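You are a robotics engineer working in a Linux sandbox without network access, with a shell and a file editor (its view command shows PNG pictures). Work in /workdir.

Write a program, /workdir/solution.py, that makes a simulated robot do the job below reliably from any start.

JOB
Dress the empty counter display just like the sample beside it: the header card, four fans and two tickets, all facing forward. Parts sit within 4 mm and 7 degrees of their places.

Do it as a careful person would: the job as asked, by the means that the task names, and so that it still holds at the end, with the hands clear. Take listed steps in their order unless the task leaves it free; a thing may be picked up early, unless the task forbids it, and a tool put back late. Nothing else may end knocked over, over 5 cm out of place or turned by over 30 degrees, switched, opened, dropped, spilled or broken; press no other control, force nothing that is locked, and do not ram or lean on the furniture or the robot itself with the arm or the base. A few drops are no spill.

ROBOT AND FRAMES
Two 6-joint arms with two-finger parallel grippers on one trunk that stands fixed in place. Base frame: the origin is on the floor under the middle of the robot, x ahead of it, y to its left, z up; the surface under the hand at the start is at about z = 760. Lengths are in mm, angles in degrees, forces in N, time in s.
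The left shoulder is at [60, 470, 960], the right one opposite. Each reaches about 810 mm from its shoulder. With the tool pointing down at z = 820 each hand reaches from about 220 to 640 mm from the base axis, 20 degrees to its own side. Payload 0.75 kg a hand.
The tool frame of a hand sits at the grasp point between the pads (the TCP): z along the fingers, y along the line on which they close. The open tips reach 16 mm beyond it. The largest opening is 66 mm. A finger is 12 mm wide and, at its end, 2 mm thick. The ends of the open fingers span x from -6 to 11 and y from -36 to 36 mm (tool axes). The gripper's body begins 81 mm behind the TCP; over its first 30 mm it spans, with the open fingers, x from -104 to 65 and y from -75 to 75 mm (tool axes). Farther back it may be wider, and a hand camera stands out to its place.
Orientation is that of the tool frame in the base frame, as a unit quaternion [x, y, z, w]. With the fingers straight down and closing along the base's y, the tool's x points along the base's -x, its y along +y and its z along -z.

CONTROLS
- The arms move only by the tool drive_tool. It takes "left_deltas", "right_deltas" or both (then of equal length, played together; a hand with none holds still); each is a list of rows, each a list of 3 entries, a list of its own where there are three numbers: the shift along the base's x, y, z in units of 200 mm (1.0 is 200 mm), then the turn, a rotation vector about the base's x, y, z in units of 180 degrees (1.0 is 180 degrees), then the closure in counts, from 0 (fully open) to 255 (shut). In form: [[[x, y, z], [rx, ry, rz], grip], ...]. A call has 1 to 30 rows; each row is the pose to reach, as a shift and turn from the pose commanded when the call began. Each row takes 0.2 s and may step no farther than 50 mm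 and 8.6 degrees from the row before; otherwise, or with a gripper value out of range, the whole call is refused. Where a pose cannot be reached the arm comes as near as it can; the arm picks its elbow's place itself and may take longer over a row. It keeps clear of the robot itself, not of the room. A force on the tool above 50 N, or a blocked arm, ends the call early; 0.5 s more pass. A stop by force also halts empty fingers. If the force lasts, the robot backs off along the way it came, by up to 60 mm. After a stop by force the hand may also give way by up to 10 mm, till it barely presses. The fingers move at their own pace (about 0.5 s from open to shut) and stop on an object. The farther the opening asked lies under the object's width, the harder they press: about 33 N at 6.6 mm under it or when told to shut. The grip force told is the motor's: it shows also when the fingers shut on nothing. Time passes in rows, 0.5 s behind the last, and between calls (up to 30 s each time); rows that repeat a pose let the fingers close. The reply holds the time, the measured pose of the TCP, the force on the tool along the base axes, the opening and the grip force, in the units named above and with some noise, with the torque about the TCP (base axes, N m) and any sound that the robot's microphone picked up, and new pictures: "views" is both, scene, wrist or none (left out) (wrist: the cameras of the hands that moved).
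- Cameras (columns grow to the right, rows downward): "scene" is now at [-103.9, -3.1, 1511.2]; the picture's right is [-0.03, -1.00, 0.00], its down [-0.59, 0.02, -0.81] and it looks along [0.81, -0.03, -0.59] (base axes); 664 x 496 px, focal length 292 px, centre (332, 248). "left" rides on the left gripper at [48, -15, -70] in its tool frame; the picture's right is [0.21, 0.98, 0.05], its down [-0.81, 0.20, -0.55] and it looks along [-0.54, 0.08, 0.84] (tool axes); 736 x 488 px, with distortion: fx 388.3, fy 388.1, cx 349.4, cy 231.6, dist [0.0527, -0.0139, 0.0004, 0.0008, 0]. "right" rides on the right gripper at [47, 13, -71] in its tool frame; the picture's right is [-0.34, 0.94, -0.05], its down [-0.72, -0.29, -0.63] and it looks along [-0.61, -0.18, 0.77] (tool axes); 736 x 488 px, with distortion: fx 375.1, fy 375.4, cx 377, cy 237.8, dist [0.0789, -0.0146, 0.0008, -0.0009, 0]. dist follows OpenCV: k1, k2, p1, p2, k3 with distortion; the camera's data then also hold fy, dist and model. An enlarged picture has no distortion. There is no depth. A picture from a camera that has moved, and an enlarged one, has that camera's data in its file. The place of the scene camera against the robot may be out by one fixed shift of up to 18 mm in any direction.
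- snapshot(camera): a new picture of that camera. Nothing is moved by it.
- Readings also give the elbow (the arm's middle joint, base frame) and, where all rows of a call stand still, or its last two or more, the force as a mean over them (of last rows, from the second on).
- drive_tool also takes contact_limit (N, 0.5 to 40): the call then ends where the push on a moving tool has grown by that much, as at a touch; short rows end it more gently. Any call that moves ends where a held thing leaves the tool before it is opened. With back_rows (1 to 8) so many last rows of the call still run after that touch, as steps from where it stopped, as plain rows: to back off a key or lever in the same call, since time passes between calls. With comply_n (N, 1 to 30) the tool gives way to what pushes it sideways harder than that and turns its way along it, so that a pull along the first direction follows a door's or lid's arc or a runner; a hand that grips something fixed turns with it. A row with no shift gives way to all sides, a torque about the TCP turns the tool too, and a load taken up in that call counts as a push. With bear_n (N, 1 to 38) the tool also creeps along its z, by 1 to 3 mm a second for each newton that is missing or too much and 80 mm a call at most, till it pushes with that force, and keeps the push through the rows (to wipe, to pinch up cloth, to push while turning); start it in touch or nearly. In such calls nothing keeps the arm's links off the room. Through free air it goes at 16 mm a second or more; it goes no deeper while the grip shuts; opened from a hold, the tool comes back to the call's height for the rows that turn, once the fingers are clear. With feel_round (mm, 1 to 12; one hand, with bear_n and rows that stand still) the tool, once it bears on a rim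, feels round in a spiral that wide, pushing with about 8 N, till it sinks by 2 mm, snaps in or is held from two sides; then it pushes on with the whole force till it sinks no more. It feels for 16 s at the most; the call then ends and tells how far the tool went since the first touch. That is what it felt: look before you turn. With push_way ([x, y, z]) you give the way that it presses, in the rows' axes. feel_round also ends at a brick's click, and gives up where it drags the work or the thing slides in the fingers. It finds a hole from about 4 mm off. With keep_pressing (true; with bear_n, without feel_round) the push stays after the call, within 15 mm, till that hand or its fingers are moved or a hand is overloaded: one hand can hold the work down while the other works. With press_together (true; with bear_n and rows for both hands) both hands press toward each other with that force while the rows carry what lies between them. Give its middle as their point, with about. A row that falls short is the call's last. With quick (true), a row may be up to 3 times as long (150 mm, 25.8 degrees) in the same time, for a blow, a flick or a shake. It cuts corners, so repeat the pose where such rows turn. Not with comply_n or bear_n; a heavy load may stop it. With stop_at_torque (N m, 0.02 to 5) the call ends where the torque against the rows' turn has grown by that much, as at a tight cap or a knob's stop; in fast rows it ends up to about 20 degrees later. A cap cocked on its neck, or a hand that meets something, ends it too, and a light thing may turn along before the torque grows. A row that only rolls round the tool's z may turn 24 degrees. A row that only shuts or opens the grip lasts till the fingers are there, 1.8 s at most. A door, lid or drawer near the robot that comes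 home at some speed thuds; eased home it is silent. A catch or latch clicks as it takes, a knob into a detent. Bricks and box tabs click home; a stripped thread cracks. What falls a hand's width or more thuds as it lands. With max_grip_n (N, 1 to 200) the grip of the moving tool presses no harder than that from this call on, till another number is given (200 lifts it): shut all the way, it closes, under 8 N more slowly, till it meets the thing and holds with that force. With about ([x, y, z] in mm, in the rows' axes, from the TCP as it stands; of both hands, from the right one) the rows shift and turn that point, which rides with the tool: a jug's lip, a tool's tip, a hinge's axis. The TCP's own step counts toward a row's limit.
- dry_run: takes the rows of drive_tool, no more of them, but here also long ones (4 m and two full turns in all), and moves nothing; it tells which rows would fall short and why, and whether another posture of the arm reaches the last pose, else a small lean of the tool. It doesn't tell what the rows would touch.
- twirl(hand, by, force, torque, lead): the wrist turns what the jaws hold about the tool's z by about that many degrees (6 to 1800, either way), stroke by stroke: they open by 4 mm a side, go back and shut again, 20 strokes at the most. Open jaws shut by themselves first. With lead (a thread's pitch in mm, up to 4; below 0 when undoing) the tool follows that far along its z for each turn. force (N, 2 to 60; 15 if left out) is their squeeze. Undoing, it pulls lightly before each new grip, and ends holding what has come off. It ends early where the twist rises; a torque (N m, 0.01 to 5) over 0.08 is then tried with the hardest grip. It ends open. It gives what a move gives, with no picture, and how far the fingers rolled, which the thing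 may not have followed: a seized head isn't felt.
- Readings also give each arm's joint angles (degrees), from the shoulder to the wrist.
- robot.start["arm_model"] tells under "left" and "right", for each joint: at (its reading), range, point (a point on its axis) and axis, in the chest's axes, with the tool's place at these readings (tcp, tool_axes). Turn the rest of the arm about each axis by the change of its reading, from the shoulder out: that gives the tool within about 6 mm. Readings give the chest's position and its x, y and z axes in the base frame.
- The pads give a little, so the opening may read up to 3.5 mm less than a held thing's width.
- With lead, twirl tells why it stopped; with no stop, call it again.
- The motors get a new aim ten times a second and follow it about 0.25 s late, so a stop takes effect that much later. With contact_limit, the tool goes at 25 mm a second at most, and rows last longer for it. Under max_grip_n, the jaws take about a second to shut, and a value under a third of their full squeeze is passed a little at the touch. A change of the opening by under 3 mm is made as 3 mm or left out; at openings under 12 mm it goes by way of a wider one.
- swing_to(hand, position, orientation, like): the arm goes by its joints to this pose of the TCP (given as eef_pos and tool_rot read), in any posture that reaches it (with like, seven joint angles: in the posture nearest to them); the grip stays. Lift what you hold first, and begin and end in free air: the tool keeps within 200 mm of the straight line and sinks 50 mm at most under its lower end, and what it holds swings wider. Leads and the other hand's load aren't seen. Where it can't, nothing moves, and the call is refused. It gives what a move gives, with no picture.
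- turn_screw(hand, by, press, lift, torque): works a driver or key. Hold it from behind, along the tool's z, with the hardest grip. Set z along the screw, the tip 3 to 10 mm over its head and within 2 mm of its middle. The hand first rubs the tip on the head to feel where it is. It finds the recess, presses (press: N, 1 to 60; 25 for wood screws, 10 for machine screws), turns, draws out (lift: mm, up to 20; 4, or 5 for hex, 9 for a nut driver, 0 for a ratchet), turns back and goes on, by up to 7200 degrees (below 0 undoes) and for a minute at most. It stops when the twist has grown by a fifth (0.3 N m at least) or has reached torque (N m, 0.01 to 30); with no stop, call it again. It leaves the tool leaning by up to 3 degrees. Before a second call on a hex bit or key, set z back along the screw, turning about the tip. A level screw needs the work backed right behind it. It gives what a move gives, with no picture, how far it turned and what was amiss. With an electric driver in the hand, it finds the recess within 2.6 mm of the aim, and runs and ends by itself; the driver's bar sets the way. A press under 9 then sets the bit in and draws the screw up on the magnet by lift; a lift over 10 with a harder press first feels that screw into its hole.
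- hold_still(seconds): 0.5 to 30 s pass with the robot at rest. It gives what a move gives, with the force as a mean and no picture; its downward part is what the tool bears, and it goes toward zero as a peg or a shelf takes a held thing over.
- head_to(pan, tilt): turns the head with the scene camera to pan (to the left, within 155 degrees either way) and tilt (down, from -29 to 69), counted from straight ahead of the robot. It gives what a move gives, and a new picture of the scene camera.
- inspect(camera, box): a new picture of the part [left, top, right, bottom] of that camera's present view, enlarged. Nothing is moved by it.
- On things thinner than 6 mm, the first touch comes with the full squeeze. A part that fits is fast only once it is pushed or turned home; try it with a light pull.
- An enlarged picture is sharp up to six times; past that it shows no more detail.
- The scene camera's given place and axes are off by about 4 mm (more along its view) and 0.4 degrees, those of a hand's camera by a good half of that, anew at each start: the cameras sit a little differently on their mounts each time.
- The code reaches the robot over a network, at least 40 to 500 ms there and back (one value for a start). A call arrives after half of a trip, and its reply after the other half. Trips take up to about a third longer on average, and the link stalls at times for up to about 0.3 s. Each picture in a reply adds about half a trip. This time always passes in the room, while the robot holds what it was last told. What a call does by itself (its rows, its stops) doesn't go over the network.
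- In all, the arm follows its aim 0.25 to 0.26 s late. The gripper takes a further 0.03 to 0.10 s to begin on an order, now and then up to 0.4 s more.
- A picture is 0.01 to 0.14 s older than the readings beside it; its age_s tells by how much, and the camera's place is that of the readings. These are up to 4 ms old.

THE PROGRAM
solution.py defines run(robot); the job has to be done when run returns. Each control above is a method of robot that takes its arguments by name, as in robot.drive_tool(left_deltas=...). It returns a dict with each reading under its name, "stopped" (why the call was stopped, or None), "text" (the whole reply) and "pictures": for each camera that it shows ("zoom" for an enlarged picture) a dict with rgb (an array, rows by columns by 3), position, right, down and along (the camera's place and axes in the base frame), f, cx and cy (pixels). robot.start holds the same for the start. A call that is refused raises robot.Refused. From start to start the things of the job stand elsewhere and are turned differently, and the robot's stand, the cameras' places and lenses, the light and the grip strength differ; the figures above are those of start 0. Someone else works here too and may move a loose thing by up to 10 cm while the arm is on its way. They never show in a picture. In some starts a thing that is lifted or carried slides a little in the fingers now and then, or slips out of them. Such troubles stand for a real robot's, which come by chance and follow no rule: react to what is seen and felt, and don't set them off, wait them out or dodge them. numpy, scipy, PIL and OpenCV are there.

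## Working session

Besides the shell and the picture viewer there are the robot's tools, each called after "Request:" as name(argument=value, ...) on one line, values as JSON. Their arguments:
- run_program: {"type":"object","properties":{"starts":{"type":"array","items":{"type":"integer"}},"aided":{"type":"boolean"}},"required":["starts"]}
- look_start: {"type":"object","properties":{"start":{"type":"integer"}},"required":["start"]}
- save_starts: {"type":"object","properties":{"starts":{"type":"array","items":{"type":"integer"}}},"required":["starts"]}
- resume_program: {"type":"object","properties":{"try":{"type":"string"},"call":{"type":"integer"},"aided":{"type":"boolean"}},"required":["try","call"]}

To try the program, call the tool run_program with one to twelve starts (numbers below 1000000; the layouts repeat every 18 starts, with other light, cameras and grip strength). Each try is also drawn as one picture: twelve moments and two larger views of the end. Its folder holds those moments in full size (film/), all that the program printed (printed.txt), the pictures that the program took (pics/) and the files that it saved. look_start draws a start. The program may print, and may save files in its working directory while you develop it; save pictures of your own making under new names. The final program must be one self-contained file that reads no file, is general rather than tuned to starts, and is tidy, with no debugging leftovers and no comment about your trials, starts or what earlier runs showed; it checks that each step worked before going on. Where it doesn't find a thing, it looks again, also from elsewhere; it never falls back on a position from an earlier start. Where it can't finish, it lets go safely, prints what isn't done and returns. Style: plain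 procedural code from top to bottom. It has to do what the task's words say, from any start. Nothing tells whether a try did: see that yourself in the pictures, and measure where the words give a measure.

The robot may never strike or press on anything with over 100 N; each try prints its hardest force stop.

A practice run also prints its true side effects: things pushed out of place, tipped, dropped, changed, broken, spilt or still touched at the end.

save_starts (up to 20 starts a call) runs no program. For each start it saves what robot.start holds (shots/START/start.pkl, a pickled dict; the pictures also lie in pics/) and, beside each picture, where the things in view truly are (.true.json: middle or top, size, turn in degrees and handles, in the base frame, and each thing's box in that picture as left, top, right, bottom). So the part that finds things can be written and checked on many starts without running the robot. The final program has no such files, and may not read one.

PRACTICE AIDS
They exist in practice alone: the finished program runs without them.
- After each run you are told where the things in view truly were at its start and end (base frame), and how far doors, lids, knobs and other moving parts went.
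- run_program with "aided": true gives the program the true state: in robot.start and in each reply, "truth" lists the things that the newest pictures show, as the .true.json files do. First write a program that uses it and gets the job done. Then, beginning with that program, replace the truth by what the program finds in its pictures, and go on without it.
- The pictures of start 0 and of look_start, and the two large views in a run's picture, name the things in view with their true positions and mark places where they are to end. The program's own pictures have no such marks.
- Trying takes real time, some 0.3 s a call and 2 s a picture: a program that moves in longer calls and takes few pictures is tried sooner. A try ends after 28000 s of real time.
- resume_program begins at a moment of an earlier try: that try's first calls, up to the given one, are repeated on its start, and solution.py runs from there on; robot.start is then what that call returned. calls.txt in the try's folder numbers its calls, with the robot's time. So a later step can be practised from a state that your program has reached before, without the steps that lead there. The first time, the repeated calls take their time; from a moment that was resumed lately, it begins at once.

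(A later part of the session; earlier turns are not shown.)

```bash
cd /workdir && cat src/e_motion.py src/i_hands.py
```

```text
# ---------------------------------------------------------------- moving the arms

PARK = {hand: np.radians([SIDE[hand] * 30, -45, 110, 0, 100, 0]) for hand in HANDS}
PLAY = np.radians([0.08, 1.18, 0.3, 0.1, 0.17, 0.08])
SAG = np.radians([0, 1.02, 0.82, 4.3, 1.1, 0]) / 1000
SLACK_AFTER_TRAVEL, SLACK_AFTER_LOOK = 0.6, 0.15
WIDE_OPEN = 66.0


def joints(hand):
    """The arm's true joint angles: its readings with the calibration and the latest correction by sight."""
    return W['q'][hand] + W['offset'][hand] + W['trim'][hand]


def tool(hand):
    return forward(hand, joints(hand))


def tool_as_read(hand):
    return pose(Rotation.from_quat(W['reading'][hand + '_tool_rot']).as_matrix(), W['reading'][hand + '_eef_pos'])


def note(reply):
    W['reading'] = reply
    for hand in HANDS:
        W['q'][hand] = inverse(hand, tool_as_read(hand))
        if W['held'][hand]:
            W['frames'][W['held'][hand]] = tool(hand) @ W['in hand'][hand]


def drive(hand, aims):
    """Send the motors' aim through a list of joint angles, in one row or more for each."""
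    steps, fell_short = [W['aim'][hand]], False
    for aim in aims:
        way = forward(hand, np.linspace(steps[-1], aim, 9))
        distance, angle = 8 * np.max([apart(A, B) for A, B in zip(way, way[1:])], axis=0)
        count = int(max(distance / 35, angle / 7.5, np.degrees(np.abs(aim - steps[-1]).max()) / 9)) + 1
        steps += list(np.linspace(steps[-1], aim, count + 1)[1:])
    while len(steps) > 1:
        start, *frames = forward(hand, steps[:31])
        rows = [[((T - start)[:3, 3] / 200).tolist(), (untwist(T @ inv(start))[3:] / 180).tolist(), W['grip'][hand]] for T in frames]
        reply = W['robot'].drive_tool(**{hand + '_deltas': rows})
        note(reply)
        short = re.search(r'out of reach.*?row (\d+)', reply['text'])
        if reply['stopped'] or short:  #D
            log('STOP', reply['stopped'], [l for l in reply['text'].split('\n') if 'out of reach' in l])  #D
        steps = steps[int(short[1]) if short else len(rows):]
        W['aim'][hand] = W['q'][hand] if reply['stopped'] else steps[0]
        if reply['stopped'] or (short and fell_short):
            raise Setback(reply['stopped'] or f'the {hand} arm fell short')
        fell_short = bool(short)


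def sag(hand, q):
    """How far the aim has to lead each joint to bear the arm's weight."""
    elbow, wrist, T = arm_frames(hand, q + 1e-3 * np.eye(7, 6))
    height = elbow[:, 2] + wrist[:, 2] + T[:, 2, 3] / 2
    return SAG * (height[:6] - height[6]) / 1e-3


def follow(hand, path, free=True):
    """Move through true joint angles.

    A joint only moves once its aim leads it by enough to beat friction and weight.  In free air, that lead is
    corrected by where the joint comes to rest.
    """
    wanted, aims = np.array([joints(hand), *path]) - W['offset'][hand] - W['trim'][hand], []
    for before, after in zip(wanted, wanted[1:]):
        lead = W['lead'][hand] + np.where(after > before, PLAY, -PLAY)
        if not aims:
            aims.append(before + lead + sag(hand, before))
        aims.append(after + lead + sag(hand, after))
    drive(hand, aims + aims[-1:])
    trace(hand, wanted)  #D
    missed = np.clip(wanted[-1] - W['q'][hand], -0.02, 0.02) * free
    W['lead'][hand] = np.clip(W['lead'][hand] + [0.6, 0.85, 0.6, 0.5, 0.5, 0.5] * missed, -0.035, 0.035)


def follow_frames(hand, frames, free=True):
    """Move the tool through frames that lie close together."""
    path = inverse(hand, np.array(frames))
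    if joint_room(path).min() < -4 or np.abs(np.diff([joints(hand), *path], axis=0)).max() > 0.6:
        raise Setback(f'the {hand} arm cannot reach that far')
    follow(hand, path, free)


def glide(hand, T, pace=15.0, free=True):
    """Move the tool along a straight line, by at most pace mm a row."""
    start = tool(hand)
    distance, angle = apart(start, T)
    shares = np.linspace(0, 1, int(max(distance / pace, angle / 4)) + 2)[1:]
    follow_frames(hand, [between(start, T, t) for t in shares], free)


def settle(hand, T, within=1.5, tries=3):
    """Move the tool to a frame, and correct till it is there, with the foot of what it holds."""
    foot = W['in hand'][hand] if W['held'][hand] else np.eye(4)
    for _ in range(tries):
        distance, angle = apart(tool(hand) @ foot, T @ foot)
        if distance < within and angle < within / 2:
            break
        glide(hand, T)
    if apart(tool(hand), T)[0] > 7:
        raise Setback(f'the {hand} hand is held up')


def standing():
    """The frames of the things that no hand holds."""
    return {name: T for name, T in W['frames'].items() if name not in W['held'].values()}


def whole_arm(hand):
    return arm_balls(hand, joints(hand), hand_balls(hand))


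def gap_around(hand, q):
    """The least gap between an arm at joint angles q, with what it holds, and all else."""
    balls = arm_balls(hand, q, hand_balls(hand))
    return np.minimum(gap_to_room(balls, standing()), gap_between(balls, whole_arm(OTHER[hand])))


def route(hand, goal, margin, care):
    """Joint angles through which the arm gets to a goal, or None.

    It keeps a margin from all else, except near both ends; with less care than 1 it makes do with less.
    """
    start = joints(hand)
    ends = np.array([start, goal])
    end_gaps, end_tools = gap_around(hand, ends), forward(hand, ends)

    def clear(q):
        away = norm(forward(hand, q)[:, None, :3, 3] - end_tools[:, :3, 3], axis=2)
        return gap_around(hand, q) >= np.minimum((end_gaps - 7 + care * (4 + 0.15 * away)).min(1), care * margin + 4)

    random = np.random.default_rng(int(100 * care))
    nodes = [inverse(hand, shift(*-aside * unit(T[:2, 3] - SHOULDER[hand][:2]), up) @ T @ shift(0, 0, -back)) for T in end_tools
             for up, back, aside in itertools.product((0, 60, 130, 220), (0, 50, 120), (0, 50)) if up or back or aside]
    nodes += [PARK[hand]] + [start + t * (goal - start) + np.radians(random.normal([0, -20, 0, 0, 0, 0], [20, 20, 20, 30, 20, 30]))
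                             for t in random.random(90)]
    nodes = np.array(nodes)
    nodes = np.concatenate([ends, nodes[(joint_room(nodes) > 0) & clear(nodes)]])
    lengths = norm((nodes[:, None] - nodes) * [1, 1, 1, 0.6, 0.6, 0.5], axis=2) + 0.3
    checked = np.zeros(lengths.shape, bool)
    for _ in range(500):
        after = dijkstra(lengths, indices=1, return_predecessors=True)[1]
        if after[0] < 0:
            break
        chain = [0]
        while chain[-1] != 1:
            chain.append(after[chain[-1]])
        for i, j in zip(chain, chain[1:]):
            if not checked[i, j] and not clear(np.linspace(nodes[i], nodes[j], int(lengths[i, j] * 30))).all():
                lengths[i, j] = lengths[j, i] = 0
                break
            checked[i, j] = True
        else:
            return nodes[chain[1:]]
    return None


def travel(hand, goal, margin=22.0):
    """Move through free air to true joint angles."""
    for care in (1, 0.5, 0.2):
        path = route(hand, goal, margin, care)
        if path is not None:
            break
        log('no route', hand, care)  #D
    else:
        raise Setback(f'the {hand} arm finds no free way')
    for q in path[:-1]:
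        follow(hand, [q])
    W['trim'][hand], W['slack'][hand] = np.zeros(6), SLACK_AFTER_TRAVEL
    follow(hand, path[-1:])


def roomy_place(hand, T):
    """A tool frame near T, and joined to it by a straight way, that leaves room for the arm's errors."""
    offsets = np.array([np.zeros(3)] + [d * unit(v) for d in (15, 35, 60) for v in itertools.product((-1, 0, 1), repeat=3) if any(v)])
    q = inverse(hand, np.array([[shift(*offset * t) @ T for t in (0.25, 0.5, 0.75, 1)] for offset in offsets]))
    gaps = np.array([gap_around(hand, way) for way in q])
    usable = (joint_room(q).min(1) >= min(joint_room(q[0, 0]), 2)) & (gaps.min(1) > min(gaps[0, 0], 10) - 2)
    return shift(*offsets[np.where(usable, np.minimum(gaps[:, -1], 24) - 0.1 * norm(offsets, axis=1), -np.inf).argmax()]) @ T


def approach(hand, T):
    travel(hand, inverse(hand, roomy_place(hand, T)))


def restate_aim(hand):
    """Tell a parked arm its aim outright, since rows only ever give changes of it."""
    T = forward(hand, W['aim'][hand])
    note(W['robot'].swing_to(hand=hand, position=T[:3, 3].tolist(), orientation=Rotation.from_matrix(T[:3, :3]).as_quat().tolist(),
                             like=list(W['reading'][hand + '_joint angles'])))


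def park(hand):
    if np.abs(joints(hand) - PARK[hand]).max() > np.radians(12):
        travel(hand, PARK[hand])
        restate_aim(hand)


def park_both():
    for hand in sorted(HANDS, key=lambda hand: -gap_to_room(whole_arm(hand), standing())):
        park(hand)


def set_opening(hand, opening):
    """Open or shut the fingers; returns the opening reached."""
    W['grip'][hand] = int(round(255 * (1 - min(opening, WIDE_OPEN) / WIDE_OPEN)))
    drive(hand, [W['aim'][hand]] * 2)
    return W['reading'][hand + '_grip_width']


def clear_the_view():
    """Lift both hands and draw them back, before anything is known of the bench."""
    for hand in HANDS:
        T = tool(hand)
        T[2, 3] = max(T[2, 3], 1100)
        while joint_room(inverse(hand, T)) < 0 and norm((T[:3, 3] - SHOULDER[hand])[:2]) > 200:
            T[:2, 3] += 5 * unit((SHOULDER[hand] - T[:3, 3])[:2])
        follow(hand, [inverse(hand, T)])
        follow(hand, [PARK[hand]])
        restate_aim(hand)


# ---------------------------------------------------------------- taking, passing and seating parts

DIP = {'card': 1.5, 'fan': 0.0, 'ticket': 6.0}
SWAY = {'card': 3.0, 'fan': 1.5, 'ticket': 1.5}


def search_reach(view):
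    """How many pixels from its expected place a thing may show in a hand view."""
    return 20 + 60 * view['slack']


def look(hand, names):
    """Measure things against a hand with its camera; the first of them has to be where it is thought to be."""
    view = hand_view(hand)
    keep('look', (view, names))  #D
    align(view, names, search_reach(view), (-2, 0, 2), (-8, 0, 8))
    seen = adjust([view], dict.fromkeys(names, 1.5))
    W['slack'][hand] = SLACK_AFTER_LOOK
    share = share_seen(seen, names[0])
    if not share or max(share, seen[0, names[0]]['confirmed'].mean() / 2) < (0.25 if view['slack'] == SLACK_AFTER_LOOK else 0.35):
        W['trim'][hand] = view['expected trim']
        raise Setback(f'the {names[0]} is not where it was')


def track(hand, own, views):
    """Roughly bring a held part onto its images: pivot and slide it in the fingers, and shift the hand."""
    name, reach = W['held'][hand], 4 + 24 * own['slack']
    offsets = np.array(list(itertools.product(np.linspace(-reach, reach, 25), repeat=3)))
    slides = np.array([(x, 0, z) for x, z in itertools.product(np.linspace(-15, 15, 21), repeat=2)])
    lines = [(view, thinned(line, 160)) for view in [own, *views] for line in outlines(view, [name]).values()]
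    trials = []
    for pivot in np.arange(-24, 25, 2):
        H = shift(*PINCH) @ turn('y', pivot) @ shift(*-PINCH) @ W['in hand'][hand]
        scores = -8 * (norm(offsets, axis=1) / reach) ** 2 - abs(pivot) ** 0.5
        for view, line in lines:
            camera, count = inv(camera_frame(view)), len(line['points'])
            T = camera @ tool(hand) @ H @ scaled(W['size'])
            if view is own:
                fits = 0.6 * count * fit_shifted(view, T, line, slides @ (camera @ tool(hand))[:3, :3].T, 5) - 1.5 * norm(slides, axis=1) ** 0.7
                scores, H = scores + fits.max(), shift(*slides[fits.argmax()]) @ H
            else:
                centre = apply(T, line['points']).mean(0)
                fits = fit_map(view, T, line, min(1.2 * reach * view['f'] / max(centre[2], 1), 75), 3)
                moves = pixels(view, centre + offsets @ camera[:3, :3].T) - pixels(view, centre)
                scores += count * map_coordinates(fits, moves.T[::-1] / 3 + len(fits) // 2, order=1)
        trials.append((scores.max(), offsets[scores.argmax()], H))
    before = W['in hand'][hand]  #D
    _, offset, W['in hand'][hand] = max(trials, key=lambda trial: trial[0])
    log('  track', offset, round(_), untwist(shift(*-PINCH) @ W['in hand'][hand] @ inv(before) @ shift(*PINCH))[[0, 2, 4]])  #D
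    W['trim'][hand] = own['trim'] = own['trim'] + inverse(hand, shift(*offset) @ tool(hand)) - joints(hand)
    W['frames'][name] = tool(hand) @ W['in hand'][hand]


def still_holds(hand):
    return W['held'][hand] and W['reading'][hand + '_grip_width'] > 0.3 * W['width held'][hand]


def check_hold(hand):
    """Make sure that a hand still holds its part, and measure how the part sits in it."""
    name = W['held'][hand]
    before = W['in hand'][hand]  #D
    views = [hand_view(hand), scene_view(corners(name, W['frames'][name]))]
    keep('hold', (hand, views))  #D
    track(hand, views[0], views[1:])
    seen = adjust(views, {name: 3}, ((16, 12, 9, 6), (6, 4, 3), (3, 2, 2)))
    log('hold', hand, name, W['reading'][hand + '_grip_width'], untwist(shift(*-PINCH) @ W['in hand'][hand] @ inv(before) @ shift(*PINCH)))  #D
    if max(share_seen(seen, 0), share_seen(seen, 1)) < 0.3 or not still_holds(hand):
        raise Setback(f'the {name} has slipped')


def squared(H):
    """A part's frame in the tool, as the shutting pads square and centre it."""
    normal = max(np.concatenate([H[:3, :3].T, -H[:3, :3].T]), key=lambda axis: axis[1])
    H = shift(*PINCH) @ twist(np.r_[0, 0, 0, np.degrees(np.cross(normal, [0, 1, 0]))]) @ shift(*-PINCH) @ H
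    H[1, 3] = 0
    return H


def gripped_at(name):
    """The frame in which the pads will have a thing: a thin part in a groove is set midway between its walls."""
    T = W['frames'][name]
    if name in FANS or name not in standing() or T[2, 2] < 0.9:
        return T
    return T @ shift(0, 0, 8) @ turn('x', np.clip(-np.degrees(T[2, 1]), -2, 2)) @ shift(0, 0, -8)


def grasp(hand, names, G, width):
    """Bring a hand to grip G on the first of the named things, looking at them on the way, and shut it."""
    name = names[0]

    def poised(aside, back):
        return gripped_at(name) @ shift(0, -aside, 0) @ G @ shift(0, 0, -back)

    # A flat part with nothing to show behind it is looked at from aside, not along its edge.
    asides = (55, 40, 25) if name == 'card' else (40, 25) if name in TICKETS and name not in standing() else ()
    aside = next((aside for aside in asides if joint_room(inverse(hand, poised(aside, STAND_OFF))) > 0), 0)
    near = (0.7 * aside, STAND_OFF) if name == 'card' else (0, STAND_OFF - 15)
    set_opening(hand, width + SPARE_OPENING[kind(name)])
    approach(hand, poised(aside, STAND_OFF))
    for _ in range(3):
        look(hand, names)
        log('before', untwist(inv(poised(*near)) @ tool(hand)))  #D
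        if apart(tool(hand), poised(*near))[0] < 4:
            break
        settle(hand, poised(*near), 2.5)
    settle(hand, poised(0, near[1]), 4)
    W['release'][hand], goal = width + RELEASE[kind(name)], poised(0, 0)
    settle(hand, goal)
    log('at', untwist(inv(goal) @ tool(hand)))  #D
    opening = set_opening(hand, 0)
    log('shut', opening, round(width, 1))  #D
    if not max(0.3 * width, width - 5) < opening < width + (4 if name in standing() else 1):
        raise Setback(f'the {hand} hand missed the {name}')


def hold(hand, name, width):
    W['held'][hand], W['width held'][hand] = name, width
    W['in hand'][hand] = squared(inv(tool(hand)) @ W['frames'][name])


def take(hand, name, G, width):
    grasp(hand, [name] + [base for base in BASES if name in riders(base)], G, width)
    hold(hand, name, width)
    glide(hand, shift(0, 0, LIFT) @ tool(hand), 8, free=False)
    check_hold(hand)


def let_go(hand):
    """Open the fingers a little and draw them straight back."""
    W['held'][hand] = None
    set_opening(hand, max(W['release'][hand], W['reading'][hand + '_grip_width'] + 4 * (W['grip'][hand] == 255)))
    W['release'][hand] = None
    glide(hand, tool(hand) @ shift(0, 0, -STAND_OFF), 10)


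def hand_over(giver, G, width, place):
    name, taker = W['held'][giver], OTHER[giver]
    travel(giver, inverse(giver, place @ inv(W['in hand'][giver])))
    check_hold(giver)
    grasp(taker, [name], G, width)
    hold(taker, name, width)
    let_go(giver)
    park(giver)
    check_hold(taker)


def draw(base, hand, i, T):
    """Slide the plinth or the rest to a frame, holding it by a pair of its walls.  The soft arm has to aim beyond."""
    G, widths, _ = grips(base)
    grasp(hand, [base], G[i], widths[i])
    aim = goal = T @ inv(W['frames'][base]) @ tool(hand)
    for _ in range(5):
        glide(hand, aim, 4, free=False)
        (x, y), angle = (goal - tool(hand))[:2, 3], untwist(goal @ inv(tool(hand)))[5]
        log('drawn', untwist(inv(goal) @ tool(hand)))  #D
        if np.hypot(x, y) < 2.5 and abs(angle) < 1:
            break
        aim = pose(spin(2, np.radians(angle)) @ aim[:3, :3], aim[:3, 3] + np.clip([x, y, 0], -8, 8))
    W['frames'] = with_base_at(base, T)
    drive(hand, [W['q'][hand] + W['lead'][hand] + sag(hand, W['q'][hand])])
    let_go(hand)


def off_seat(name):
    """How far a part's foot is from its seat (mm), and how it is turned against it (degrees)."""
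    return untwist(inv(seat(name)) @ W['frames'][name])


def sight_lines(marks, eyes):
    """Points along the lines from each eye to each mark, as balls of no size."""
    points = marks[:, None] + np.linspace(0.03, 0.8, 24)[:, None] * (eyes[:, None, None] - marks[:, None])
    return np.concatenate([points, np.zeros(points.shape[:-1] + (1,))], -1)


def viewpoint(hand, poses):
    """Joint angles at which the free arm's camera sees a seat from the side, while a hand goes through the tool frames."""
    name, watcher, random = W['held'][hand], OTHER[hand], np.random.default_rng(W['tries'].total())
    half, depth, place = BLOCKS[kind(name)][0][1], SEAT_DEPTH[kind(name)], seat(name)
    marks = apply(place @ scaled(W['size']), [(x, -14 if name in FANS else 0, depth + z) for x in (-half, 0, half) for z in (3, 15, 30)])
    busy = arm_balls(hand, inverse(hand, np.array(poses)), gripper_balls(W['reading'][hand + '_grip_width']))
    bearing, slope, distance, roll = random.uniform([-2.1, 0.3, 200 + half / 2, -180], [2.1, 1.8, 400, 180], (900, 4)).T
    ways = np.array([unit(way) for way in zip(np.sin(bearing), np.cos(bearing), -slope)])
    q = inverse(watcher, np.array([aimed_at(watcher, marks.mean(0), *aim) for aim in zip(ways @ place[:3, :3].T, distance, roll)]))
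    costs = (shortfall(joint_room(q), 20, 6, 0.5) + distance / 150 + np.abs(roll) / 200 + 0.2 * norm(q - PARK[watcher], axis=1)
             + (6 if name == 'card' else 2) * np.abs(np.abs(ways[:, 1]) - 0.25) + (ways[:, 1] < 0))
    from_head = sight_lines(marks[1::3], camera_frame(W['wide view'])[None, :3, 3]).reshape(-1, 4)
    rows = np.argsort(costs)[:300]
    balls = arm_balls(watcher, q[rows], gripper_balls(WIDE_OPEN))
    rays = sight_lines(marks, (forward(watcher, q[rows]) @ W['on tool'][watcher])[:, :3, 3])
    hidden = (gap_to_room(rays, standing()) < 0) | np.array([gap_between(ray, busy[-1]) < 3 for ray in rays])
    busy = np.concatenate([*busy, whole_arm(hand)])
    gaps = np.minimum(gap_to_room(balls, {**W['frames'], name: place}), [gap_between(b, busy) for b in balls])
    costs[rows] += 5 * hidden.mean(1) + shortfall(gaps, 60, 25, 1) + (gap_between(balls, from_head) < 20)
    log('viewpoint', costs.min().round(1), ways[costs.argmin()], distance[costs.argmin()].round(), roll[costs.argmin()].round())  #D
    return q[costs.argmin()] if np.isfinite(costs.min()) else PARK[watcher]


def watch(hand):
    """Measure a held part against the plinth with all three cameras; an outside one has to confirm both."""
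    name, known = W['held'][hand], {key: dict(W[key]) for key in ('frames', 'in hand', 'trim')}
    before = W['in hand'][hand]  #D
    own, other, scene = hand_view(hand), hand_view(OTHER[hand]), scene_view(corners(name, W['frames'][name]), 50)
    keep('watch', (hand, own, other, scene))  #D
    align(other, ['plinth'], search_reach(other))
    track(hand, own, [other, scene])
    seen = adjust([own, other, scene], {'plinth': 1, name: 2}, ((10, 8, 6, 4), (4, 3), (3, 2, 2)))
    log('watch', off_seat(name), untwist(shift(*-PINCH) @ W['in hand'][hand] @ inv(before) @ shift(*PINCH)))  #D
    shares = np.array([[share_seen(seen, i, thing) for thing in ('plinth', name)] for i in (1, 2)])
    if not still_holds(hand) or shares.min(1).max() < 0.33 or shares[:, 0].max() < SURE_SHARE['plinth']:
        W.update(known)
        raise Setback(f'the {name} is not seen over its seat')
    W['slack'] = dict.fromkeys(HANDS, SLACK_AFTER_LOOK)


def put(hand):
    """Line a held part up over its seat, feel it in with one corner first, lower it and let go."""
    name = W['held'][hand]
    half, depth, dip = BLOCKS[kind(name)][0][1] * W['size'], SEAT_DEPTH[kind(name)] * W['size'], DIP[kind(name)]

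    def at(end, x, y, z, tilt):
        """The tool frame that has the part's corner at one end so far outward of, behind and above its place at the rim."""
        return (seat(name) @ shift(end * (half + x), y, depth + z) @ turn('y', end * tilt) @ shift(-end * half, 0, 0)
                @ inv(W['in hand'][hand]))

    inset = 2.5 if dip else 0.0
    ends = inverse(hand, np.array([at(end, 0, 0, 0, dip) for end in (1, -1)]))
    end = (1, -1)[np.minimum(joint_room(ends), 1.5 * gap_to_room(arm_balls(hand, ends, gripper_balls(4)), standing())).argmax()]
    if name == 'card':  # the corner nearer to the wrist gives way into the slot, the other one out of it
        end = 1 if apply(inv(W['in hand'][hand]), [0, 0, -WRIST_TO_TCP])[0] > 0 else -1
    approach(hand, at(end, -inset, 0, 14, dip))
    set_opening(OTHER[hand], WIDE_OPEN)
    travel(OTHER[hand], viewpoint(hand, [tool(hand), at(end, 0, 0, -depth, 0) @ shift(0, 0, -STAND_OFF), at(end, 0, 0, 6, 0)]))
    for attempt in range(6):
        watch(hand)
        settle(hand, at(end, -inset, 0, 12, dip), 3)
        glide(hand, at(end, -inset, 0, 6, dip))
        watch(hand)
        settle(hand, at(end, -inset, 0, 4, dip), 1.2, 2)
        log('  line', off_seat(name))  #D
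        rows = np.arange(1, 29)
        sway = np.interp(rows, [5, 12, 17, 22], [0, 1, 1, 0]) * np.sin(rows * np.pi / 3) * SWAY[kind(name)] * (1 + 0.3 * attempt)
        follow_frames(hand, [at(end, *step) for step in zip(np.interp(rows, [15, 20, 24, 28], [-inset, 0.7 * inset, 0.7 * inset, 0]), sway,
                                                            np.interp(rows, [0, 4, 15, 20, 28], [4, 0, -4, -7, -12]),
                                                            np.interp(rows, [19, 27], [dip, 0]))], free=False)
        log('  in', off_seat(name))  #D
        with suppress(Setback):  # where the part no longer shows, the joints' readings tell
            watch(hand)
        if corners(name, inv(seat(name)) @ W['frames'][name])[:8:2, 2].max() < depth - 5:
            glide(hand, at(end, 0, 0, -depth, 0), 5, free=False)
            log('  down', off_seat(name))  #D
            let_go(hand)
            W['frames'][name] = seat(name)
            return
        glide(hand, shift(0, 0, 15) @ tool(hand), 8, free=False)
    raise Setback(f'the {name} does not go into its seat')


def lay_down(hand):
    """Put a held part on a free spot of the bench, as low as the hand can bring it."""
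    name, balls = W['held'][hand], hand_balls(hand)
    frames = scattered(20000, [250, -450, 0], [600, 550, 0]) @ shift(*-middle(name)) @ inv(W['in hand'][hand])
    frames[:, 2, 3] = W['level'] + 3 - (frames[:, 2, :3] @ balls[:, :3].T - balls[:, 3]).min(1)
    centres = (frames @ W['in hand'][hand])[:, :3] @ np.r_[middle(name), 1]
    costs = centres[:, 2] / 10 + over_the_edge(centres, 40 + norm(middle(name))) / 15
    rows = np.argsort(costs)[:1500]
    q = inverse(hand, np.stack([frames[rows], shift(0, 0, LIFT) @ frames[rows], frames[rows] @ shift(0, 0, -STAND_OFF)], 1))
    gaps = np.min([gap_to_thing(carried(frames[rows], balls), *thing) for thing in standing().items()], axis=0)
    costs = (costs[rows] + shortfall(joint_room(q).min(1), 20, 2, 3) + shortfall(gaps, 50, 10, 4)
             + shortfall(gap_to_room(arm_balls(hand, q[:, 0], balls), standing()), 2, 1, 1))
    if not np.isfinite(costs.min()):
        raise Setback(f'there is no free spot for the {name}')
    T = frames[rows[costs.argmin()]]
    approach(hand, shift(0, 0, LIFT) @ T)
    glide(hand, T, 6, free=False)
    let_go(hand)


def pick_up(name):
    G, widths, _ = grips(name)
    cost, hand, i, skew = best_pick(name, W['frames'])
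    log('PICK', name, round(cost, 1), hand, describe(name, G[i]), skew)  #D
    if not np.isfinite(cost):
        raise Setback(f'there is no way to move the {name}')
    take(hand, name, skewed(name, G[i], skew), widths[i])
    return hand


def carry_to_seat(hand):
    """Pass a held part on till a hand holds it suitably, and seat it."""
    name = W['held'][hand]
    G, widths, _ = grips(name)
    for passes in range(4):
        grip, width = inv(W['in hand'][hand]), W['width held'][hand]
        costs = pair_costs(name, grip, width) + costs_to_go(name, standing(), 1)[OTHER[hand]] + whim(name, len(G))
        if put_costs(name, hand, standing(), grip[None], np.array([width]))[0] < costs.min() + 2 * passes:
            return put(hand)
        places = ((i, meeting(name, hand, G[i])) for i in np.argsort(costs)[:12] if np.isfinite(costs[i]))
        i, place = next((pair for pair in places if pair[1] is not None), (None, None))
        if place is None:
            break
        log('PASS', name, round(costs[i], 1), describe(name, grip), describe(name, G[i]))  #D
        hand_over(hand, G[i], widths[i], place)
        hand = OTHER[hand]
    raise Setback(f'no hand gets a fit hold on the {name}')
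```

```bash
cd /workdir && cat src/j_stock.py src/k_run.py src/h_plan.py
```

```text
# ---------------------------------------------------------------- keeping track of the things


def seated(name):
    off = off_seat(name)
    return norm(off[:3]) < 3.5 and norm(off[3:]) < 6


def remeasure(name):
    """Measure a thing anew near its known place, with what stands on it.  Tells how sure each is: from 1 on, it is there."""
    group, old = [name] + (riders(name) if name in BASES else []), dict(W['frames'])
    view = scene_view(np.concatenate([corners(thing, old[thing]) for thing in group]), 30)
    centre = shift(*apply(old[name], middle(name)))
    try:
        find_near(name, view, [centre @ turn('z', a) @ inv(centre) @ old[name] for a in range(-12, 13, 2)], 20)
    except Setback:
        return dict.fromkeys(group, 0.0)
    for thing in group[1:]:
        W['frames'][thing] = W['frames'][name] @ inv(old[name]) @ old[thing]
    seen = adjust([view], dict.fromkeys(group, 3))
    return {thing: share_seen(seen, thing) / SURE_SHARE[kind(thing)] for thing in group}


def find_in_seat(name):
    """Look for a part that has stuck high or askew in its seat."""
    half, depth = BLOCKS[kind(name)][0][1], SEAT_DEPTH[kind(name)]
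    steepest = np.degrees(np.arctan(depth / (2 * half))) + 1
    frames = [seat(name) @ shift(0, 0, z) @ turn('y', a) for z in np.linspace(0, 1.3 * depth, 7) for a in np.linspace(-steepest, steepest, 15)]
    find_near(name, scene_view(corners(name, seat(name)), 50), [T @ shift(x, 0, 0) for T in frames for x in (-6, 0, 6)], 3)


def ways_to_find(name):
    """The searches that may turn up a thing that is not where it was, likeliest first."""
    if name == 'plinth':
        return [lambda: find(name, bench_views())]
    if name == 'rest':
        return [lambda: (find('card', bench_views(), CARD_STANCES), find_rest_under_card()), lambda: find(name, bench_views())]
    ways = [lambda: find_in_seat(name)] if name in riders('plinth') else []
    if name in FANS:
        return ways + [lambda: find(name, bench_views(), FAN_STANCES[:1]), lambda: find(name, bench_views(), FAN_STANCES[1:])]
    if name in TICKETS:
        return ways + [lambda: find_on_rest(name, scene_view(corners('rest', W['frames']['rest']), 45))]
    return ways + [lambda: find(name, bench_views(), CARD_STANCES)]


def find_again(name):
    """Search for a thing, with the head turned in several ways.  A part that cannot be found is struck off for now."""
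    old, usual, best = dict(W['frames']), W['head'], (0.7, None)
    searches = ways_to_find(name) + ([lambda: None] if name in old else [])
    for angles, search in itertools.product(sorted(HEAD_ANGLES, key=lambda angles: angles != usual), searches):
        turn_head(*angles)
        with suppress(Setback):
            search()
            if name in BASES:
                found, W['frames'] = W['frames'][name], old
                W['frames'] = with_base_at(name, found)
            best = max(best, (remeasure(name)[name], W['frames']), key=lambda b: b[0])
        W['frames'] = dict(old)
        if best[0] >= 1:
            break
    turn_head(*usual)
    W['frames'] = best[1] or (old if name in BASES else without(old, name))
    if name in BASES:
        W['home'][name] = W['frames'][name] @ inv(old[name]) @ W['home'][name]
    if name == 'plinth' and not best[1]:
        raise Setback('the plinth is not to be seen')


def take_stock():
    """With both hands out of the way, check where everything is."""
    park_both()
    lost = [name for name in SEATS if name not in W['frames']]
    loose = [name for name in standing() if name in SEATS and not any(name in riders(base) for base in BASES)]
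    for name in [*BASES, *loose]:
        old, sureness = dict(W['frames']), remeasure(name)
        if min(sureness.values()) < 1:  #D
            log('MISSING', [n for n in sureness if sureness[n] < 1])  #D
        if sureness[name] < 1:
            W['frames'] = old
            find_again(name)
            sureness = remeasure(name) if name in BASES else {}
        lost += [part for part in sureness if part != name and sureness[part] < 1]
    for part in lost:
        find_again(part)
    log('STOCK', {n[0] + n[-1]: (norm(off_seat(n)[:3]).round(1), norm(off_seat(n)[3:]).round(1)) for n in riders('plinth')})  #D
    W['frames'].update({name: seat(name) for name in riders('plinth') if seated(name)})
    keep('stock', None); truth_log()  #D


# ---------------------------------------------------------------- the job

MOST_STEPS, MOST_TRIES = 45, 7


def get_to_know_the_bench():
    for angles in HEAD_ANGLES * 2:
        turn_head(*angles)
        W['frames'] = {}
        try:
            views = survey()
        except Setback as setback:
            print(f'Looking again: {setback}.')
            continue
        calibrate(views)
        W['home'] = dict(W['frames'])
        return
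    raise Setback('the things of the job were not all found')


def sort_out_the_hands():
    """After a setback: a hand that holds no part opens and backs off, and a part that is held low is lifted clear."""
    for hand in sorted(HANDS, key=lambda hand: bool(still_holds(hand))):
        name = W['held'][hand]
        try:
            if not still_holds(hand):
                W['held'][hand] = None
                if W['release'][hand]:
                    let_go(hand)
            elif corners(name, W['frames'][name])[:, 2].min() < W['level'] + 55:
                glide(hand, shift(0, 0, LIFT) @ tool(hand), 8, free=False)
        except Setback as setback:
            print(f'Backing off: {setback}.')


def parts_left():
    return [name for name in SEATS if name not in standing() or not seated(name)]


def make_room(name, todo):
    """Draw the plinth or the rest a little nearer where the parts call for it.  Tells whether it did."""
    on_rest = riders('rest')
    next_up = [part for part in on_rest if (part == 'card') == (name == 'card')] or on_rest
    for base, parts in (('plinth', todo), ('rest', next_up)):
        shove = better_place(base, parts) if W['tries'][base] < MOST_TRIES else None
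        if shove:
            W['tries'][base] += 1
            log('DRAG', shove[:2], untwist(inv(W['frames'][base]) @ shove[3]))  #D
            draw(*shove)
            return True
    return False


def dress_the_display():
    """Seat part after part; after each step all is checked by sight, and what did not work is done again."""
    tried = []
    for _ in range(MOST_STEPS):
        try:
            take_stock()
            W['tries'].update(name for name in tried if name in parts_left())
            todo, tried = [name for name in parts_left() if name in W['frames'] and W['tries'][name] < MOST_TRIES], []
            if not todo:
                return
            hand = next((hand for hand in HANDS if W['held'][hand]), None)
            name = W['held'].get(hand) or best_order(todo)[0]
            if name not in todo:
                lay_down(hand)
            elif hand or not make_room(name, todo):
                tried = [name]
                carry_to_seat(hand or pick_up(name))
        except (Setback, W['robot'].Refused) as setback:
            print(f'Setback: {setback}.')
            log('SETBACK', setback)  #D
            keep('setback', None)  #D
            sort_out_the_hands()


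def leave_the_bench():
    sort_out_the_hands()
    for hand in HANDS:
        if W['held'][hand]:
            lay_down(hand)
    if 'sample' in W['frames']:
        park_both()


def run(robot):
    wake(robot)
    for steps in ([clear_the_view, get_to_know_the_bench, dress_the_display], [leave_the_bench]):
        try:
            for step in steps:
                step()
        except (Setback, robot.Refused) as setback:
            print(f'Stopped: {setback}.')
    left = parts_left()
    print('Not done: ' + ', '.join(left) + '.' if left else 'The display is dressed.')


# ---------------------------------------------------------------- choosing grips

SPARE_OPENING = {'card': 30.0, 'fan': 18.0, 'ticket': 16.0, 'plinth': 8.0, 'rest': 14.0}
RELEASE = {'card': 11.0, 'fan': 10.0, 'ticket': 12.0, 'plinth': 5.0, 'rest': 10.0}
SKEWS = {'card': (0,), 'fan': (0, 12, -12, 24, -24), 'ticket': (0, 2, 3.5, 5)}
BASE_SHIFTS = [(0, 0)] + [(-d * np.cos(a), d * np.sin(a)) for d, n in ((22, 3), (43, 7)) for a in np.linspace(-1.5, 1.5, n)]
BASE_TURNS = (0, 6, -6, 12, -12, 18, -18, 24, -24)
HANDOVER_COST = 2.5
STAND_OFF, LIFT = 55.0, 45.0


def grips(name):
    """The ways to hold a thing: tool frames in the thing's frame, the widths gripped and what each costs."""
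    if ('grips', kind(name)) in W:
        return W['grips', kind(name)]
    ways = []
    for degrees in range(-90, 91, 15 if name == 'card' else 10):
        sin, cos = np.sin(np.radians(degrees)), np.cos(np.radians(degrees))
        if kind(name) == 'fan' and abs(degrees) <= 50:
            for k, z in itertools.product((1, -1), (60, 78, 95)):
                ways.append(((4 * k, 0, z), (k * cos, 0, sin), 1, 24, abs(z - 90) / 40))
                ways.append(((0, k, z), (0, k * cos, sin), 0, 39.8, abs(z - 90) / 40))
        elif kind(name) == 'ticket' and abs(degrees) <= 60:
            ways += [((x, 0, 32), (sin, 0, -cos), 1, 2, abs(x) / 30) for x in (-12, 0, 12) if x * degrees <= 0]
        elif name == 'card':
            places = [(x, 213) for x in (-98, -50, 0, 50, 98) if abs(degrees) <= 45 and x * degrees <= 0]
            places += [(-98 * np.sign(degrees), z) for z in (100, 140, 180, 212) if abs(degrees) >= 45]
            ways += [((x, 0, z), (sin, 0, -cos), 1, 4, abs(x) / 100) for x, z in places]
        elif name == 'plinth' and 30 <= degrees <= 80:
            ways += [(SEATS[fan][:3, 3] + [0, -2, 22], (0, cos, -sin), 0, 51.5, abs(SEATS[fan][0, 3]) / 100) for fan in FANS]
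        elif name == 'rest' and abs(degrees) <= 50:
            ways += [((x, -38.3, 19), (sin, 0, -cos), 1, 13.4, abs(x) / 80) for x in (-80, 0, 80)]
    found = []
    for (point, along, axis, width, cost), flip in itertools.product(ways, (1, -1)):
        closing = flip * np.eye(3)[axis]
        G = pose(np.column_stack([np.cross(closing, along), closing, along]), np.array(point) * W['size']) @ shift(*-PINCH)
        if name == 'rest':
            G = shift(*G[:3, 3]) @ turn('x', 3) @ shift(*-G[:3, 3]) @ G
        if name in BASES or gap_to_thing(carried(G, gripper_balls(width * W['size'] + 12)), name, np.eye(4)) > 4:
            found.append((G, width * W['size'], cost))
    W['grips', kind(name)] = [np.array(column) for column in zip(*found)]
    return W['grips', kind(name)]


def shortfall(value, enough, least, weight):
    """A cost that is 0 where a value is enough, and grows without end toward the least that will do."""
    lack = np.clip((enough - value) / (enough - least), 0, 0.999)
    return np.where(value < least, np.inf, 0.5 * weight * lack ** 2 / np.sqrt(1 - lack))


def strain(hand, T, widths, spare, lift, frames):
    """For each tool frame, the cost of working there, from tight joints and narrow gaps.

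    The open hand comes and goes along its own axis; the shut one moves straight up or down by lift.
    """
    q = inverse(hand, np.stack([T, T @ shift(0, 0, -STAND_OFF), shift(0, 0, lift) @ T], 1))
    costs = shortfall(joint_room(q).min(1), 20, 0, 3) + shortfall(np.degrees(q[..., 2].min(1)), 85, 36, 5)
    for width in np.unique(widths):
        rows = np.isfinite(costs) & (widths == width)
        if rows.any():
            gaps = np.minimum(gap_to_room(arm_balls(hand, q[rows, :2], gripper_balls(width + spare)), frames).min(1),
                              gap_to_room(arm_balls(hand, q[rows, 2], gripper_balls(width)), frames))
            costs[rows] += shortfall(gaps, 14, 0, 3.5)
    return costs


def without(frames, name):
    return {key: T for key, T in frames.items() if key != name}


def skewed(name, G, degrees):
    """A grip that is out of true.  The shutting pads roll a fan round, and lean a ticket away from the card."""
    if name in FANS:
        return G @ shift(*PINCH) @ turn('x', degrees) @ shift(*-PINCH)
    return shift(0, 0, 6) @ turn('x', degrees) @ shift(0, 0, -6) @ G


def pick_costs(name, hand, frames):
    """For each skew of the tool and each grip, the cost of taking a part where it is."""
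    G, widths, _ = grips(name)
    return np.array([strain(hand, frames[name] @ skewed(name, G, skew), widths, SPARE_OPENING[kind(name)], LIFT, without(frames, name))
                     + (skew / (12 if name in FANS else 4)) ** 2 for skew in SKEWS[kind(name)]])


def put_costs(name, hand, frames, G, widths):
    """For each grip, the cost of seating a part with it."""
    return strain(hand, seat(name, frames['plinth']) @ G, widths, RELEASE[kind(name)], SEAT_DEPTH[kind(name)] + 14, without(frames, name))


def pair_costs(name, G, width):
    """The cost of each grip as the one that takes a part over from a hand that holds it with G."""
    others, widths, _ = grips(name)
    giver, gaps = carried(G, gripper_balls(width + 6)).astype(np.float32), np.zeros(len(others))
    for w in np.unique(widths):
        gaps[widths == w] = gap_between(carried(others[widths == w], gripper_balls(w + 6)).astype(np.float32), giver)
    return HANDOVER_COST + shortfall(gaps, 16, 4, 3) + np.maximum(others[:, :3, 2] @ G[:3, 2], 0)


def costs_to_go(name, frames, handovers):
    """For each hand and grip, the least cost of getting a part so held into its seat."""
    G, widths, costs = grips(name)
    if ('pairs', kind(name)) not in W:
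        W['pairs', kind(name)] = np.array([pair_costs(name, *grip) for grip in zip(G, widths)])
    best = {hand: costs + put_costs(name, hand, frames, G, widths) for hand in HANDS}
    for _ in range(handovers):
        best = {hand: np.minimum(best[hand], costs + (W['pairs', kind(name)] + best[OTHER[hand]]).min(1)) for hand in HANDS}
    return best


def whim(name, shape):
    """Chance costs that grow with each try on a thing, so that the next one goes another way."""
    tries = W['tries'][name]
    return np.random.default_rng(tries).random(shape) * 2 * min(tries, 3)


def best_pick(name, frames):
    """The cheapest way to begin on a part, as (cost, hand, grip number, skew)."""
    to_go, options = costs_to_go(name, frames, 2), []
    for hand in HANDS:
        costs = pick_costs(name, hand, frames) + to_go[hand]
        costs += whim(name, costs.shape)
        k, i = np.unravel_index(costs.argmin(), costs.shape)
        options.append((costs[k, i], hand, i, SKEWS[kind(name)][k]))
    return min(options)


def best_order(names):
    """The cheapest order in which to seat the named parts.

    A card that stands outside its groove goes first, lest it topple; then the tickets, unless something is in their way.
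    """
    frames = W['frames']

    @functools.cache
    def best(left):
        now = {name: seat(name) if name in names and name not in left else T for name, T in frames.items()}
        costs = {name: best_pick(name, now)[0] for name in left.intersection(TICKETS)}
        if min(costs.values(), default=np.inf) > 15:
            costs.update({name: best_pick(name, now)[0] for name in left.difference(TICKETS)})
        return min([(min(cost, 100 + len(left)) + later, (name,) + order) for name, cost in costs.items()
                    for later, order in [best(left - {name})]], default=(0.0, ()))

    if 'card' in set(names) & set(riders('rest')) and abs((inv(frames['rest']) @ frames['card'])[1, 3] - 40 * W['size']) > 9:
        return ('card',) + best(frozenset(names) - {'card'})[1]
    return best(frozenset(names))[1]


def riders(base):
    """The parts that stand on the plinth or on the rest."""
    x0, x1, y0, y1, _, _ = np.array(BLOCKS[base][0]) * W['size']
    places = {name: inv(W['frames'][base]) @ T for name, T in standing().items() if name in SEATS}
    return [name for name, T in places.items() if x0 < T[0, 3] < x1 and y0 < T[1, 3] < y1 and T[2, 2] > 0.8]


def with_base_at(base, T):
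    """The frames of all things after the plinth or the rest has moved, with what stands on it."""
    change = T @ inv(W['frames'][base])
    return {**W['frames'], **{name: change @ W['frames'][name] for name in [base] + riders(base)}}


def access_costs(base, names, frames):
    """For each named part, a quick measure of how hard it is to take from the rest, or to seat on the plinth."""
    if base == 'rest':
        costs = [[pick_costs(name, hand, frames).min() for hand in HANDS] for name in names]
    else:
        bare = {name: T for name, T in frames.items() if name not in SEATS}
        full = {**bare, **{name: seat(name, frames['plinth']) for name in SEATS}}
        costs = [[put_costs(name, hand, full if name in FANS else bare, *grips(name)[:2]).min() for hand in HANDS] for name in names]
    return np.array([min(*pair, 40) for pair in costs])


def better_place(base, names):
    """If parts are hard to get at on a base: (base, hand, grip number, frame) for drawing it a little way round."""
    frames = W['frames']
    now = access_costs(base, names, frames)
    log('access', base, now)  #D
    if not (now > 6 + 2 * W['tries'][base]).any():
        return None
    G, widths, grip_costs = grips(base)
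    x0, x1, y0, y1, _, top = BLOCKS[base][0]
    rim = np.array([(x, y, top, 1) for x in np.linspace(x0, x1, 15) for y in np.linspace(y0, y1, 5)]) * W['size']

    def holding(hand, frames):
        return strain(hand, frames[base] @ G, widths, RELEASE[base], 0, without(frames, base))

    begin = {hand: grip_costs + holding(hand, frames) + whim(base, len(G)) for hand in HANDS}
    best = (now.sum() - 1, None)
    for (x, y), angle in itertools.product(BASE_SHIFTS, BASE_TURNS):
        T = shift(x, y, 0) @ W['home'][base] @ turn('z', angle)
        balls, then = carried(T, rim), with_base_at(base, T)
        if sum(apart(T, frames[base])) < 10 or gap_to_room(balls, {name: then[name] for name in ('sample', *BASES) if name != base}) < 5:
            continue
        cost, hand, i = min((costs.min(), hand, costs.argmin()) for hand in HANDS for costs in [begin[hand] + holding(hand, then)])
        cost = cost / 4 + sum(max(25 - gap_to_thing(balls, fan, then[fan]), 0) / 20 for fan in FANS if fan in then and fan not in riders(base))
        if cost < best[0]:
            best = min(best, (cost + access_costs(base, names, then).sum(), (base, hand, i, T)), key=lambda b: b[0])
    return best[1]


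def over_the_edge(points, border):
    """By how much points lie nearer to the bench's front edge than a border (mm)."""
    return np.maximum(BENCH_EDGE + border - apply(inv(W['frames']['sample']), points)[..., 1], 0)


def scattered(count, low, high):
    """Frames of any orientation, between two corners whose heights count from the bench."""
    frames = np.tile(np.eye(4), (count, 1, 1))
    frames[:, :3, :3] = Rotation.random(count, 0).as_matrix()
    frames[:, :3, 3] = np.random.default_rng(0).uniform(low, high, (count, 3)) + [0, 0, W['level']]
    return frames


def meeting(name, giver, G):
    """A frame of the held part above the bench at which the other hand can take it with grip G, or None."""
    taker, held = OTHER[giver], inv(W['in hand'][giver])
    frames = scattered(20000, [250, -70, 140], [540, 70, 360]) @ shift(*-(held[:3, 3] + G[:3, 3]) / 2)
    to_camera = (inv(frames) @ camera_frame(W['wide view'])[:, 3])[:, :3]
    to_camera /= norm(to_camera, axis=1)[:, None]
    centres = frames[:, :3] @ np.r_[middle(name), 1]
    costs = 3 * to_camera[:, 2] ** 2 if name in FANS else 4 * (1 + to_camera[:, 1]) ** 2
    costs += 0.0 if kind(name) == 'ticket' else 0.7 * (1 - frames[:, 2, 2])
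    costs += over_the_edge(centres, 110) / 80 + (centres[:, 2] - W['level']) / 400
    q = {hand: inverse(hand, np.stack([frames @ grip, frames @ grip @ shift(0, 0, -STAND_OFF - 15)], 1))
         for hand, grip in ((giver, held), (taker, G))}
    for hand in HANDS:
        costs += shortfall(joint_room(q[hand]).min(1), 30, 7, 3) + shortfall(np.degrees(q[hand][:, 0, 2]), 85, 48, 3)
    costs += 0.25 * norm(q[giver][:, 0] - joints(giver), axis=1)
    for i in np.argsort(costs)[:300]:
        if np.isfinite(costs[i]) and all(gap_to_room(arm_balls(hand, q[hand][i], hand_balls(hand)), standing()).min() > 45
                                         for hand in HANDS):
            log('meeting', costs[i].round(1), centres[i].round(), over_the_edge(centres[i], 110).round())  #D
            return frames[i]
    return None
```

```bash
cd /workdir && cat dev/sb dev/lg; grep -n -B22 -A14 "STOP" runs/029_start214/dbg.txt | cut -c1-220; ls runs/029_start214 | head -30; grep -n "" runs/029_start214/calls.txt | awk 'NR<4'
```

```text
#!/bin/bash
# sb run_start [lines before] [lines after]: the log round each setback
/workdir/dev/lg $1 'near|track|viewpoint|access|meeting' | grep -B${2:-5} -A${3:-0} -E 'SETBACK|MISSING|Traceback' | cut -c1-170
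#!/bin/bash
# lg run_start [grep -v pattern]
awk '/STOCK/{p=1} p' /workdir/runs/*$1/dbg.txt | cut -c11- | sed 's/  */ /g; s/\[ /[/g; s/array//g' | grep -Ev "${2:-XXXX}"
403-1064  121  850 #125   fit l/f3 0.59(197) | f3 0.56
404-1064  121  850 #126 before [-1.75 -1.45  1.49 -0.1  -0.26 -0.22]
405-1065  121  852 #126 at [ 0.75  0.55 -0.52 -0.21  0.09 -0.05]
406-1066  121  853 #126 shut 37.8 37.8
407-1081  122  867 #126   track [1.9 0.  0. ] 104 [-1.5  1.5 -0. ]
408-1081  122  867 #126   fit l/f3 0.42(240) s/f3 0.84(354) | f3 0.60
409-1081  122  867 #127 hold left fan 3 37.8 [-2.45  0.6   1.88  0.1  -0.05  0.14]
410-1081  122  867 #127 meeting 1.1 [ 344.   -5. 1005.] 15.0
411-1081  122  867 #127 PASS fan 3 4.6 B99/-20^ B60/-10v
412-1084  122  869 #127   track [1.53 1.53 1.53] 106 [-0.  0.  0.]
413-1084  122  869 #127   fit l/f3 0.41(241) s/f3 0.84(353) | f3 0.60
414-1084  122  869 #128 hold left fan 3 37.8 [-0.05  0.04 -0.01 -0.06 -0.07  0.01]
415-1093  123  879 #128   fit r/f3 0.73(361) | f3 0.70
416-1093  123  879 #129 before [ -0.71  -6.83 -19.31   0.91   0.47   0.29]
417-1098  123  883 #129   fit r/f3 0.69(388) | f3 0.68
418-1098  123  883 #130 before [ 0.7  -1.23 -0.05  0.5  -0.01  0.1 ]
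419-1099  123  885 #130 at [ 0.33 -0.1  -0.47 -0.11  0.12  0.14]
420-1100  123  886 #130 shut 37.8 37.8
421-1110  123  896 #130   track [ 0.   -1.27  0.  ] 114 [-0. -0.  2.]
422-1110  123  896 #130   fit r/f3 0.68(362) s/f3 0.87(346) | f3 0.75
423-1110  123  896 #131 hold right fan 3 37.8 [-0.16  0.43 -0.6  -0.1   1.47 -0.04]
424-1125  125  910 #131 viewpoint 4.4 [ 0.91 -0.07 -0.41] 342.0 73.0
425:1132  126  918 #131 STOP stopped in row 9 (left hand): the force on the tool passed its limit at 61 N (the readings are from after the stop); the commanded pose is now the measured one []
426-1132  126  918 #131 SETBACK stopped in row 9 (left hand): the force on the tool passed its limit at 61 N (the readings are from after the stop); the commanded pose is now the measured one
427-1152  126  939 #131 near plinth 0.55
428-1153  127  939 #131   fit  | ph 0.77 f1 0.89 f2 0.70 f4 0.83 cd 0.82 t1 0.59 t2 1.00
429-1154  127  939 #132 near rest 0.5
430-1154  127  939 #132   fit s/rt 0.70(854) | rt 0.67
431-1154  127  939 #133 STOCK {'f1': ((1.2), (0.6)), 'f2': ((0.6), (0.4)), 'f4': ((0.5), (0.5)), 'cd': ((1.3), (0.5)), 't1': ((0.5), (0.2)), 't2': ((1.1), (1.0))}
432-1166  128  952 #133 viewpoint 3.4 [ 0.87  0.3  -0.39] 246.0 -115.0
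433-1178  129  963 #133   track [-1.53 -3.07  1.53] 134 [6. 3. 2.]
434-1179  129  963 #133   fit r/f3 0.69(338) l/ph 0.90(669) l/f3 0.88(206) s/ph 0.76(325) s/f3 0.82(205) | f3 0.77 ph 0.73
435-1179  129  963 #134 watch [ -5.98 -20.94  31.5   -3.55   0.44   0.23] [ 6.6   0.11  1.54 -0.27  3.17  0.23]
436-1185  130  968 #134   track [0. 0. 0.] 167 [-0.  0. -0.]
437-1186  131  968 #134   fit r/f3 0.66(340) l/ph 0.91(690) l/f3 0.76(169) s/ph 0.76(263) s/f3 0.78(201) | f3 0.68 ph 0.78
438-1186  131  968 #135 watch [ 0.7  -0.22 32.88  0.13  0.03 -0.22] [ 0.25  0.02 -0.26 -0.11  0.15 -0.01]
439-1188  131  971 #135   line [-0.64  0.31 30.41  0.05  0.05  0.04]
calls.txt
dbg.txt
film
film.png
fit000_0.jpg
fit001_0.jpg
fit002_0.jpg
fit003_0.jpg
fit004_0.jpg
fit005_0.jpg
fit006_0.jpg
fit007_0.jpg
fit008_0.jpg
fit009_0.jpg
fit010_0.jpg
fit010_1.jpg
fit010_10.jpg
fit010_11.jpg
fit010_12.jpg
fit010_13.jpg
fit010_14.jpg
fit010_15.jpg
fit010_16.jpg
fit010_17.jpg
fit010_2.jpg
fit010_3.jpg
fit010_4.jpg
fit010_5.jpg
fit010_6.jpg
fit010_7.jpg
1:1 1.8 s drive_tool
2:2 7.8 s drive_tool
3:3 8.7 s swing_to
```

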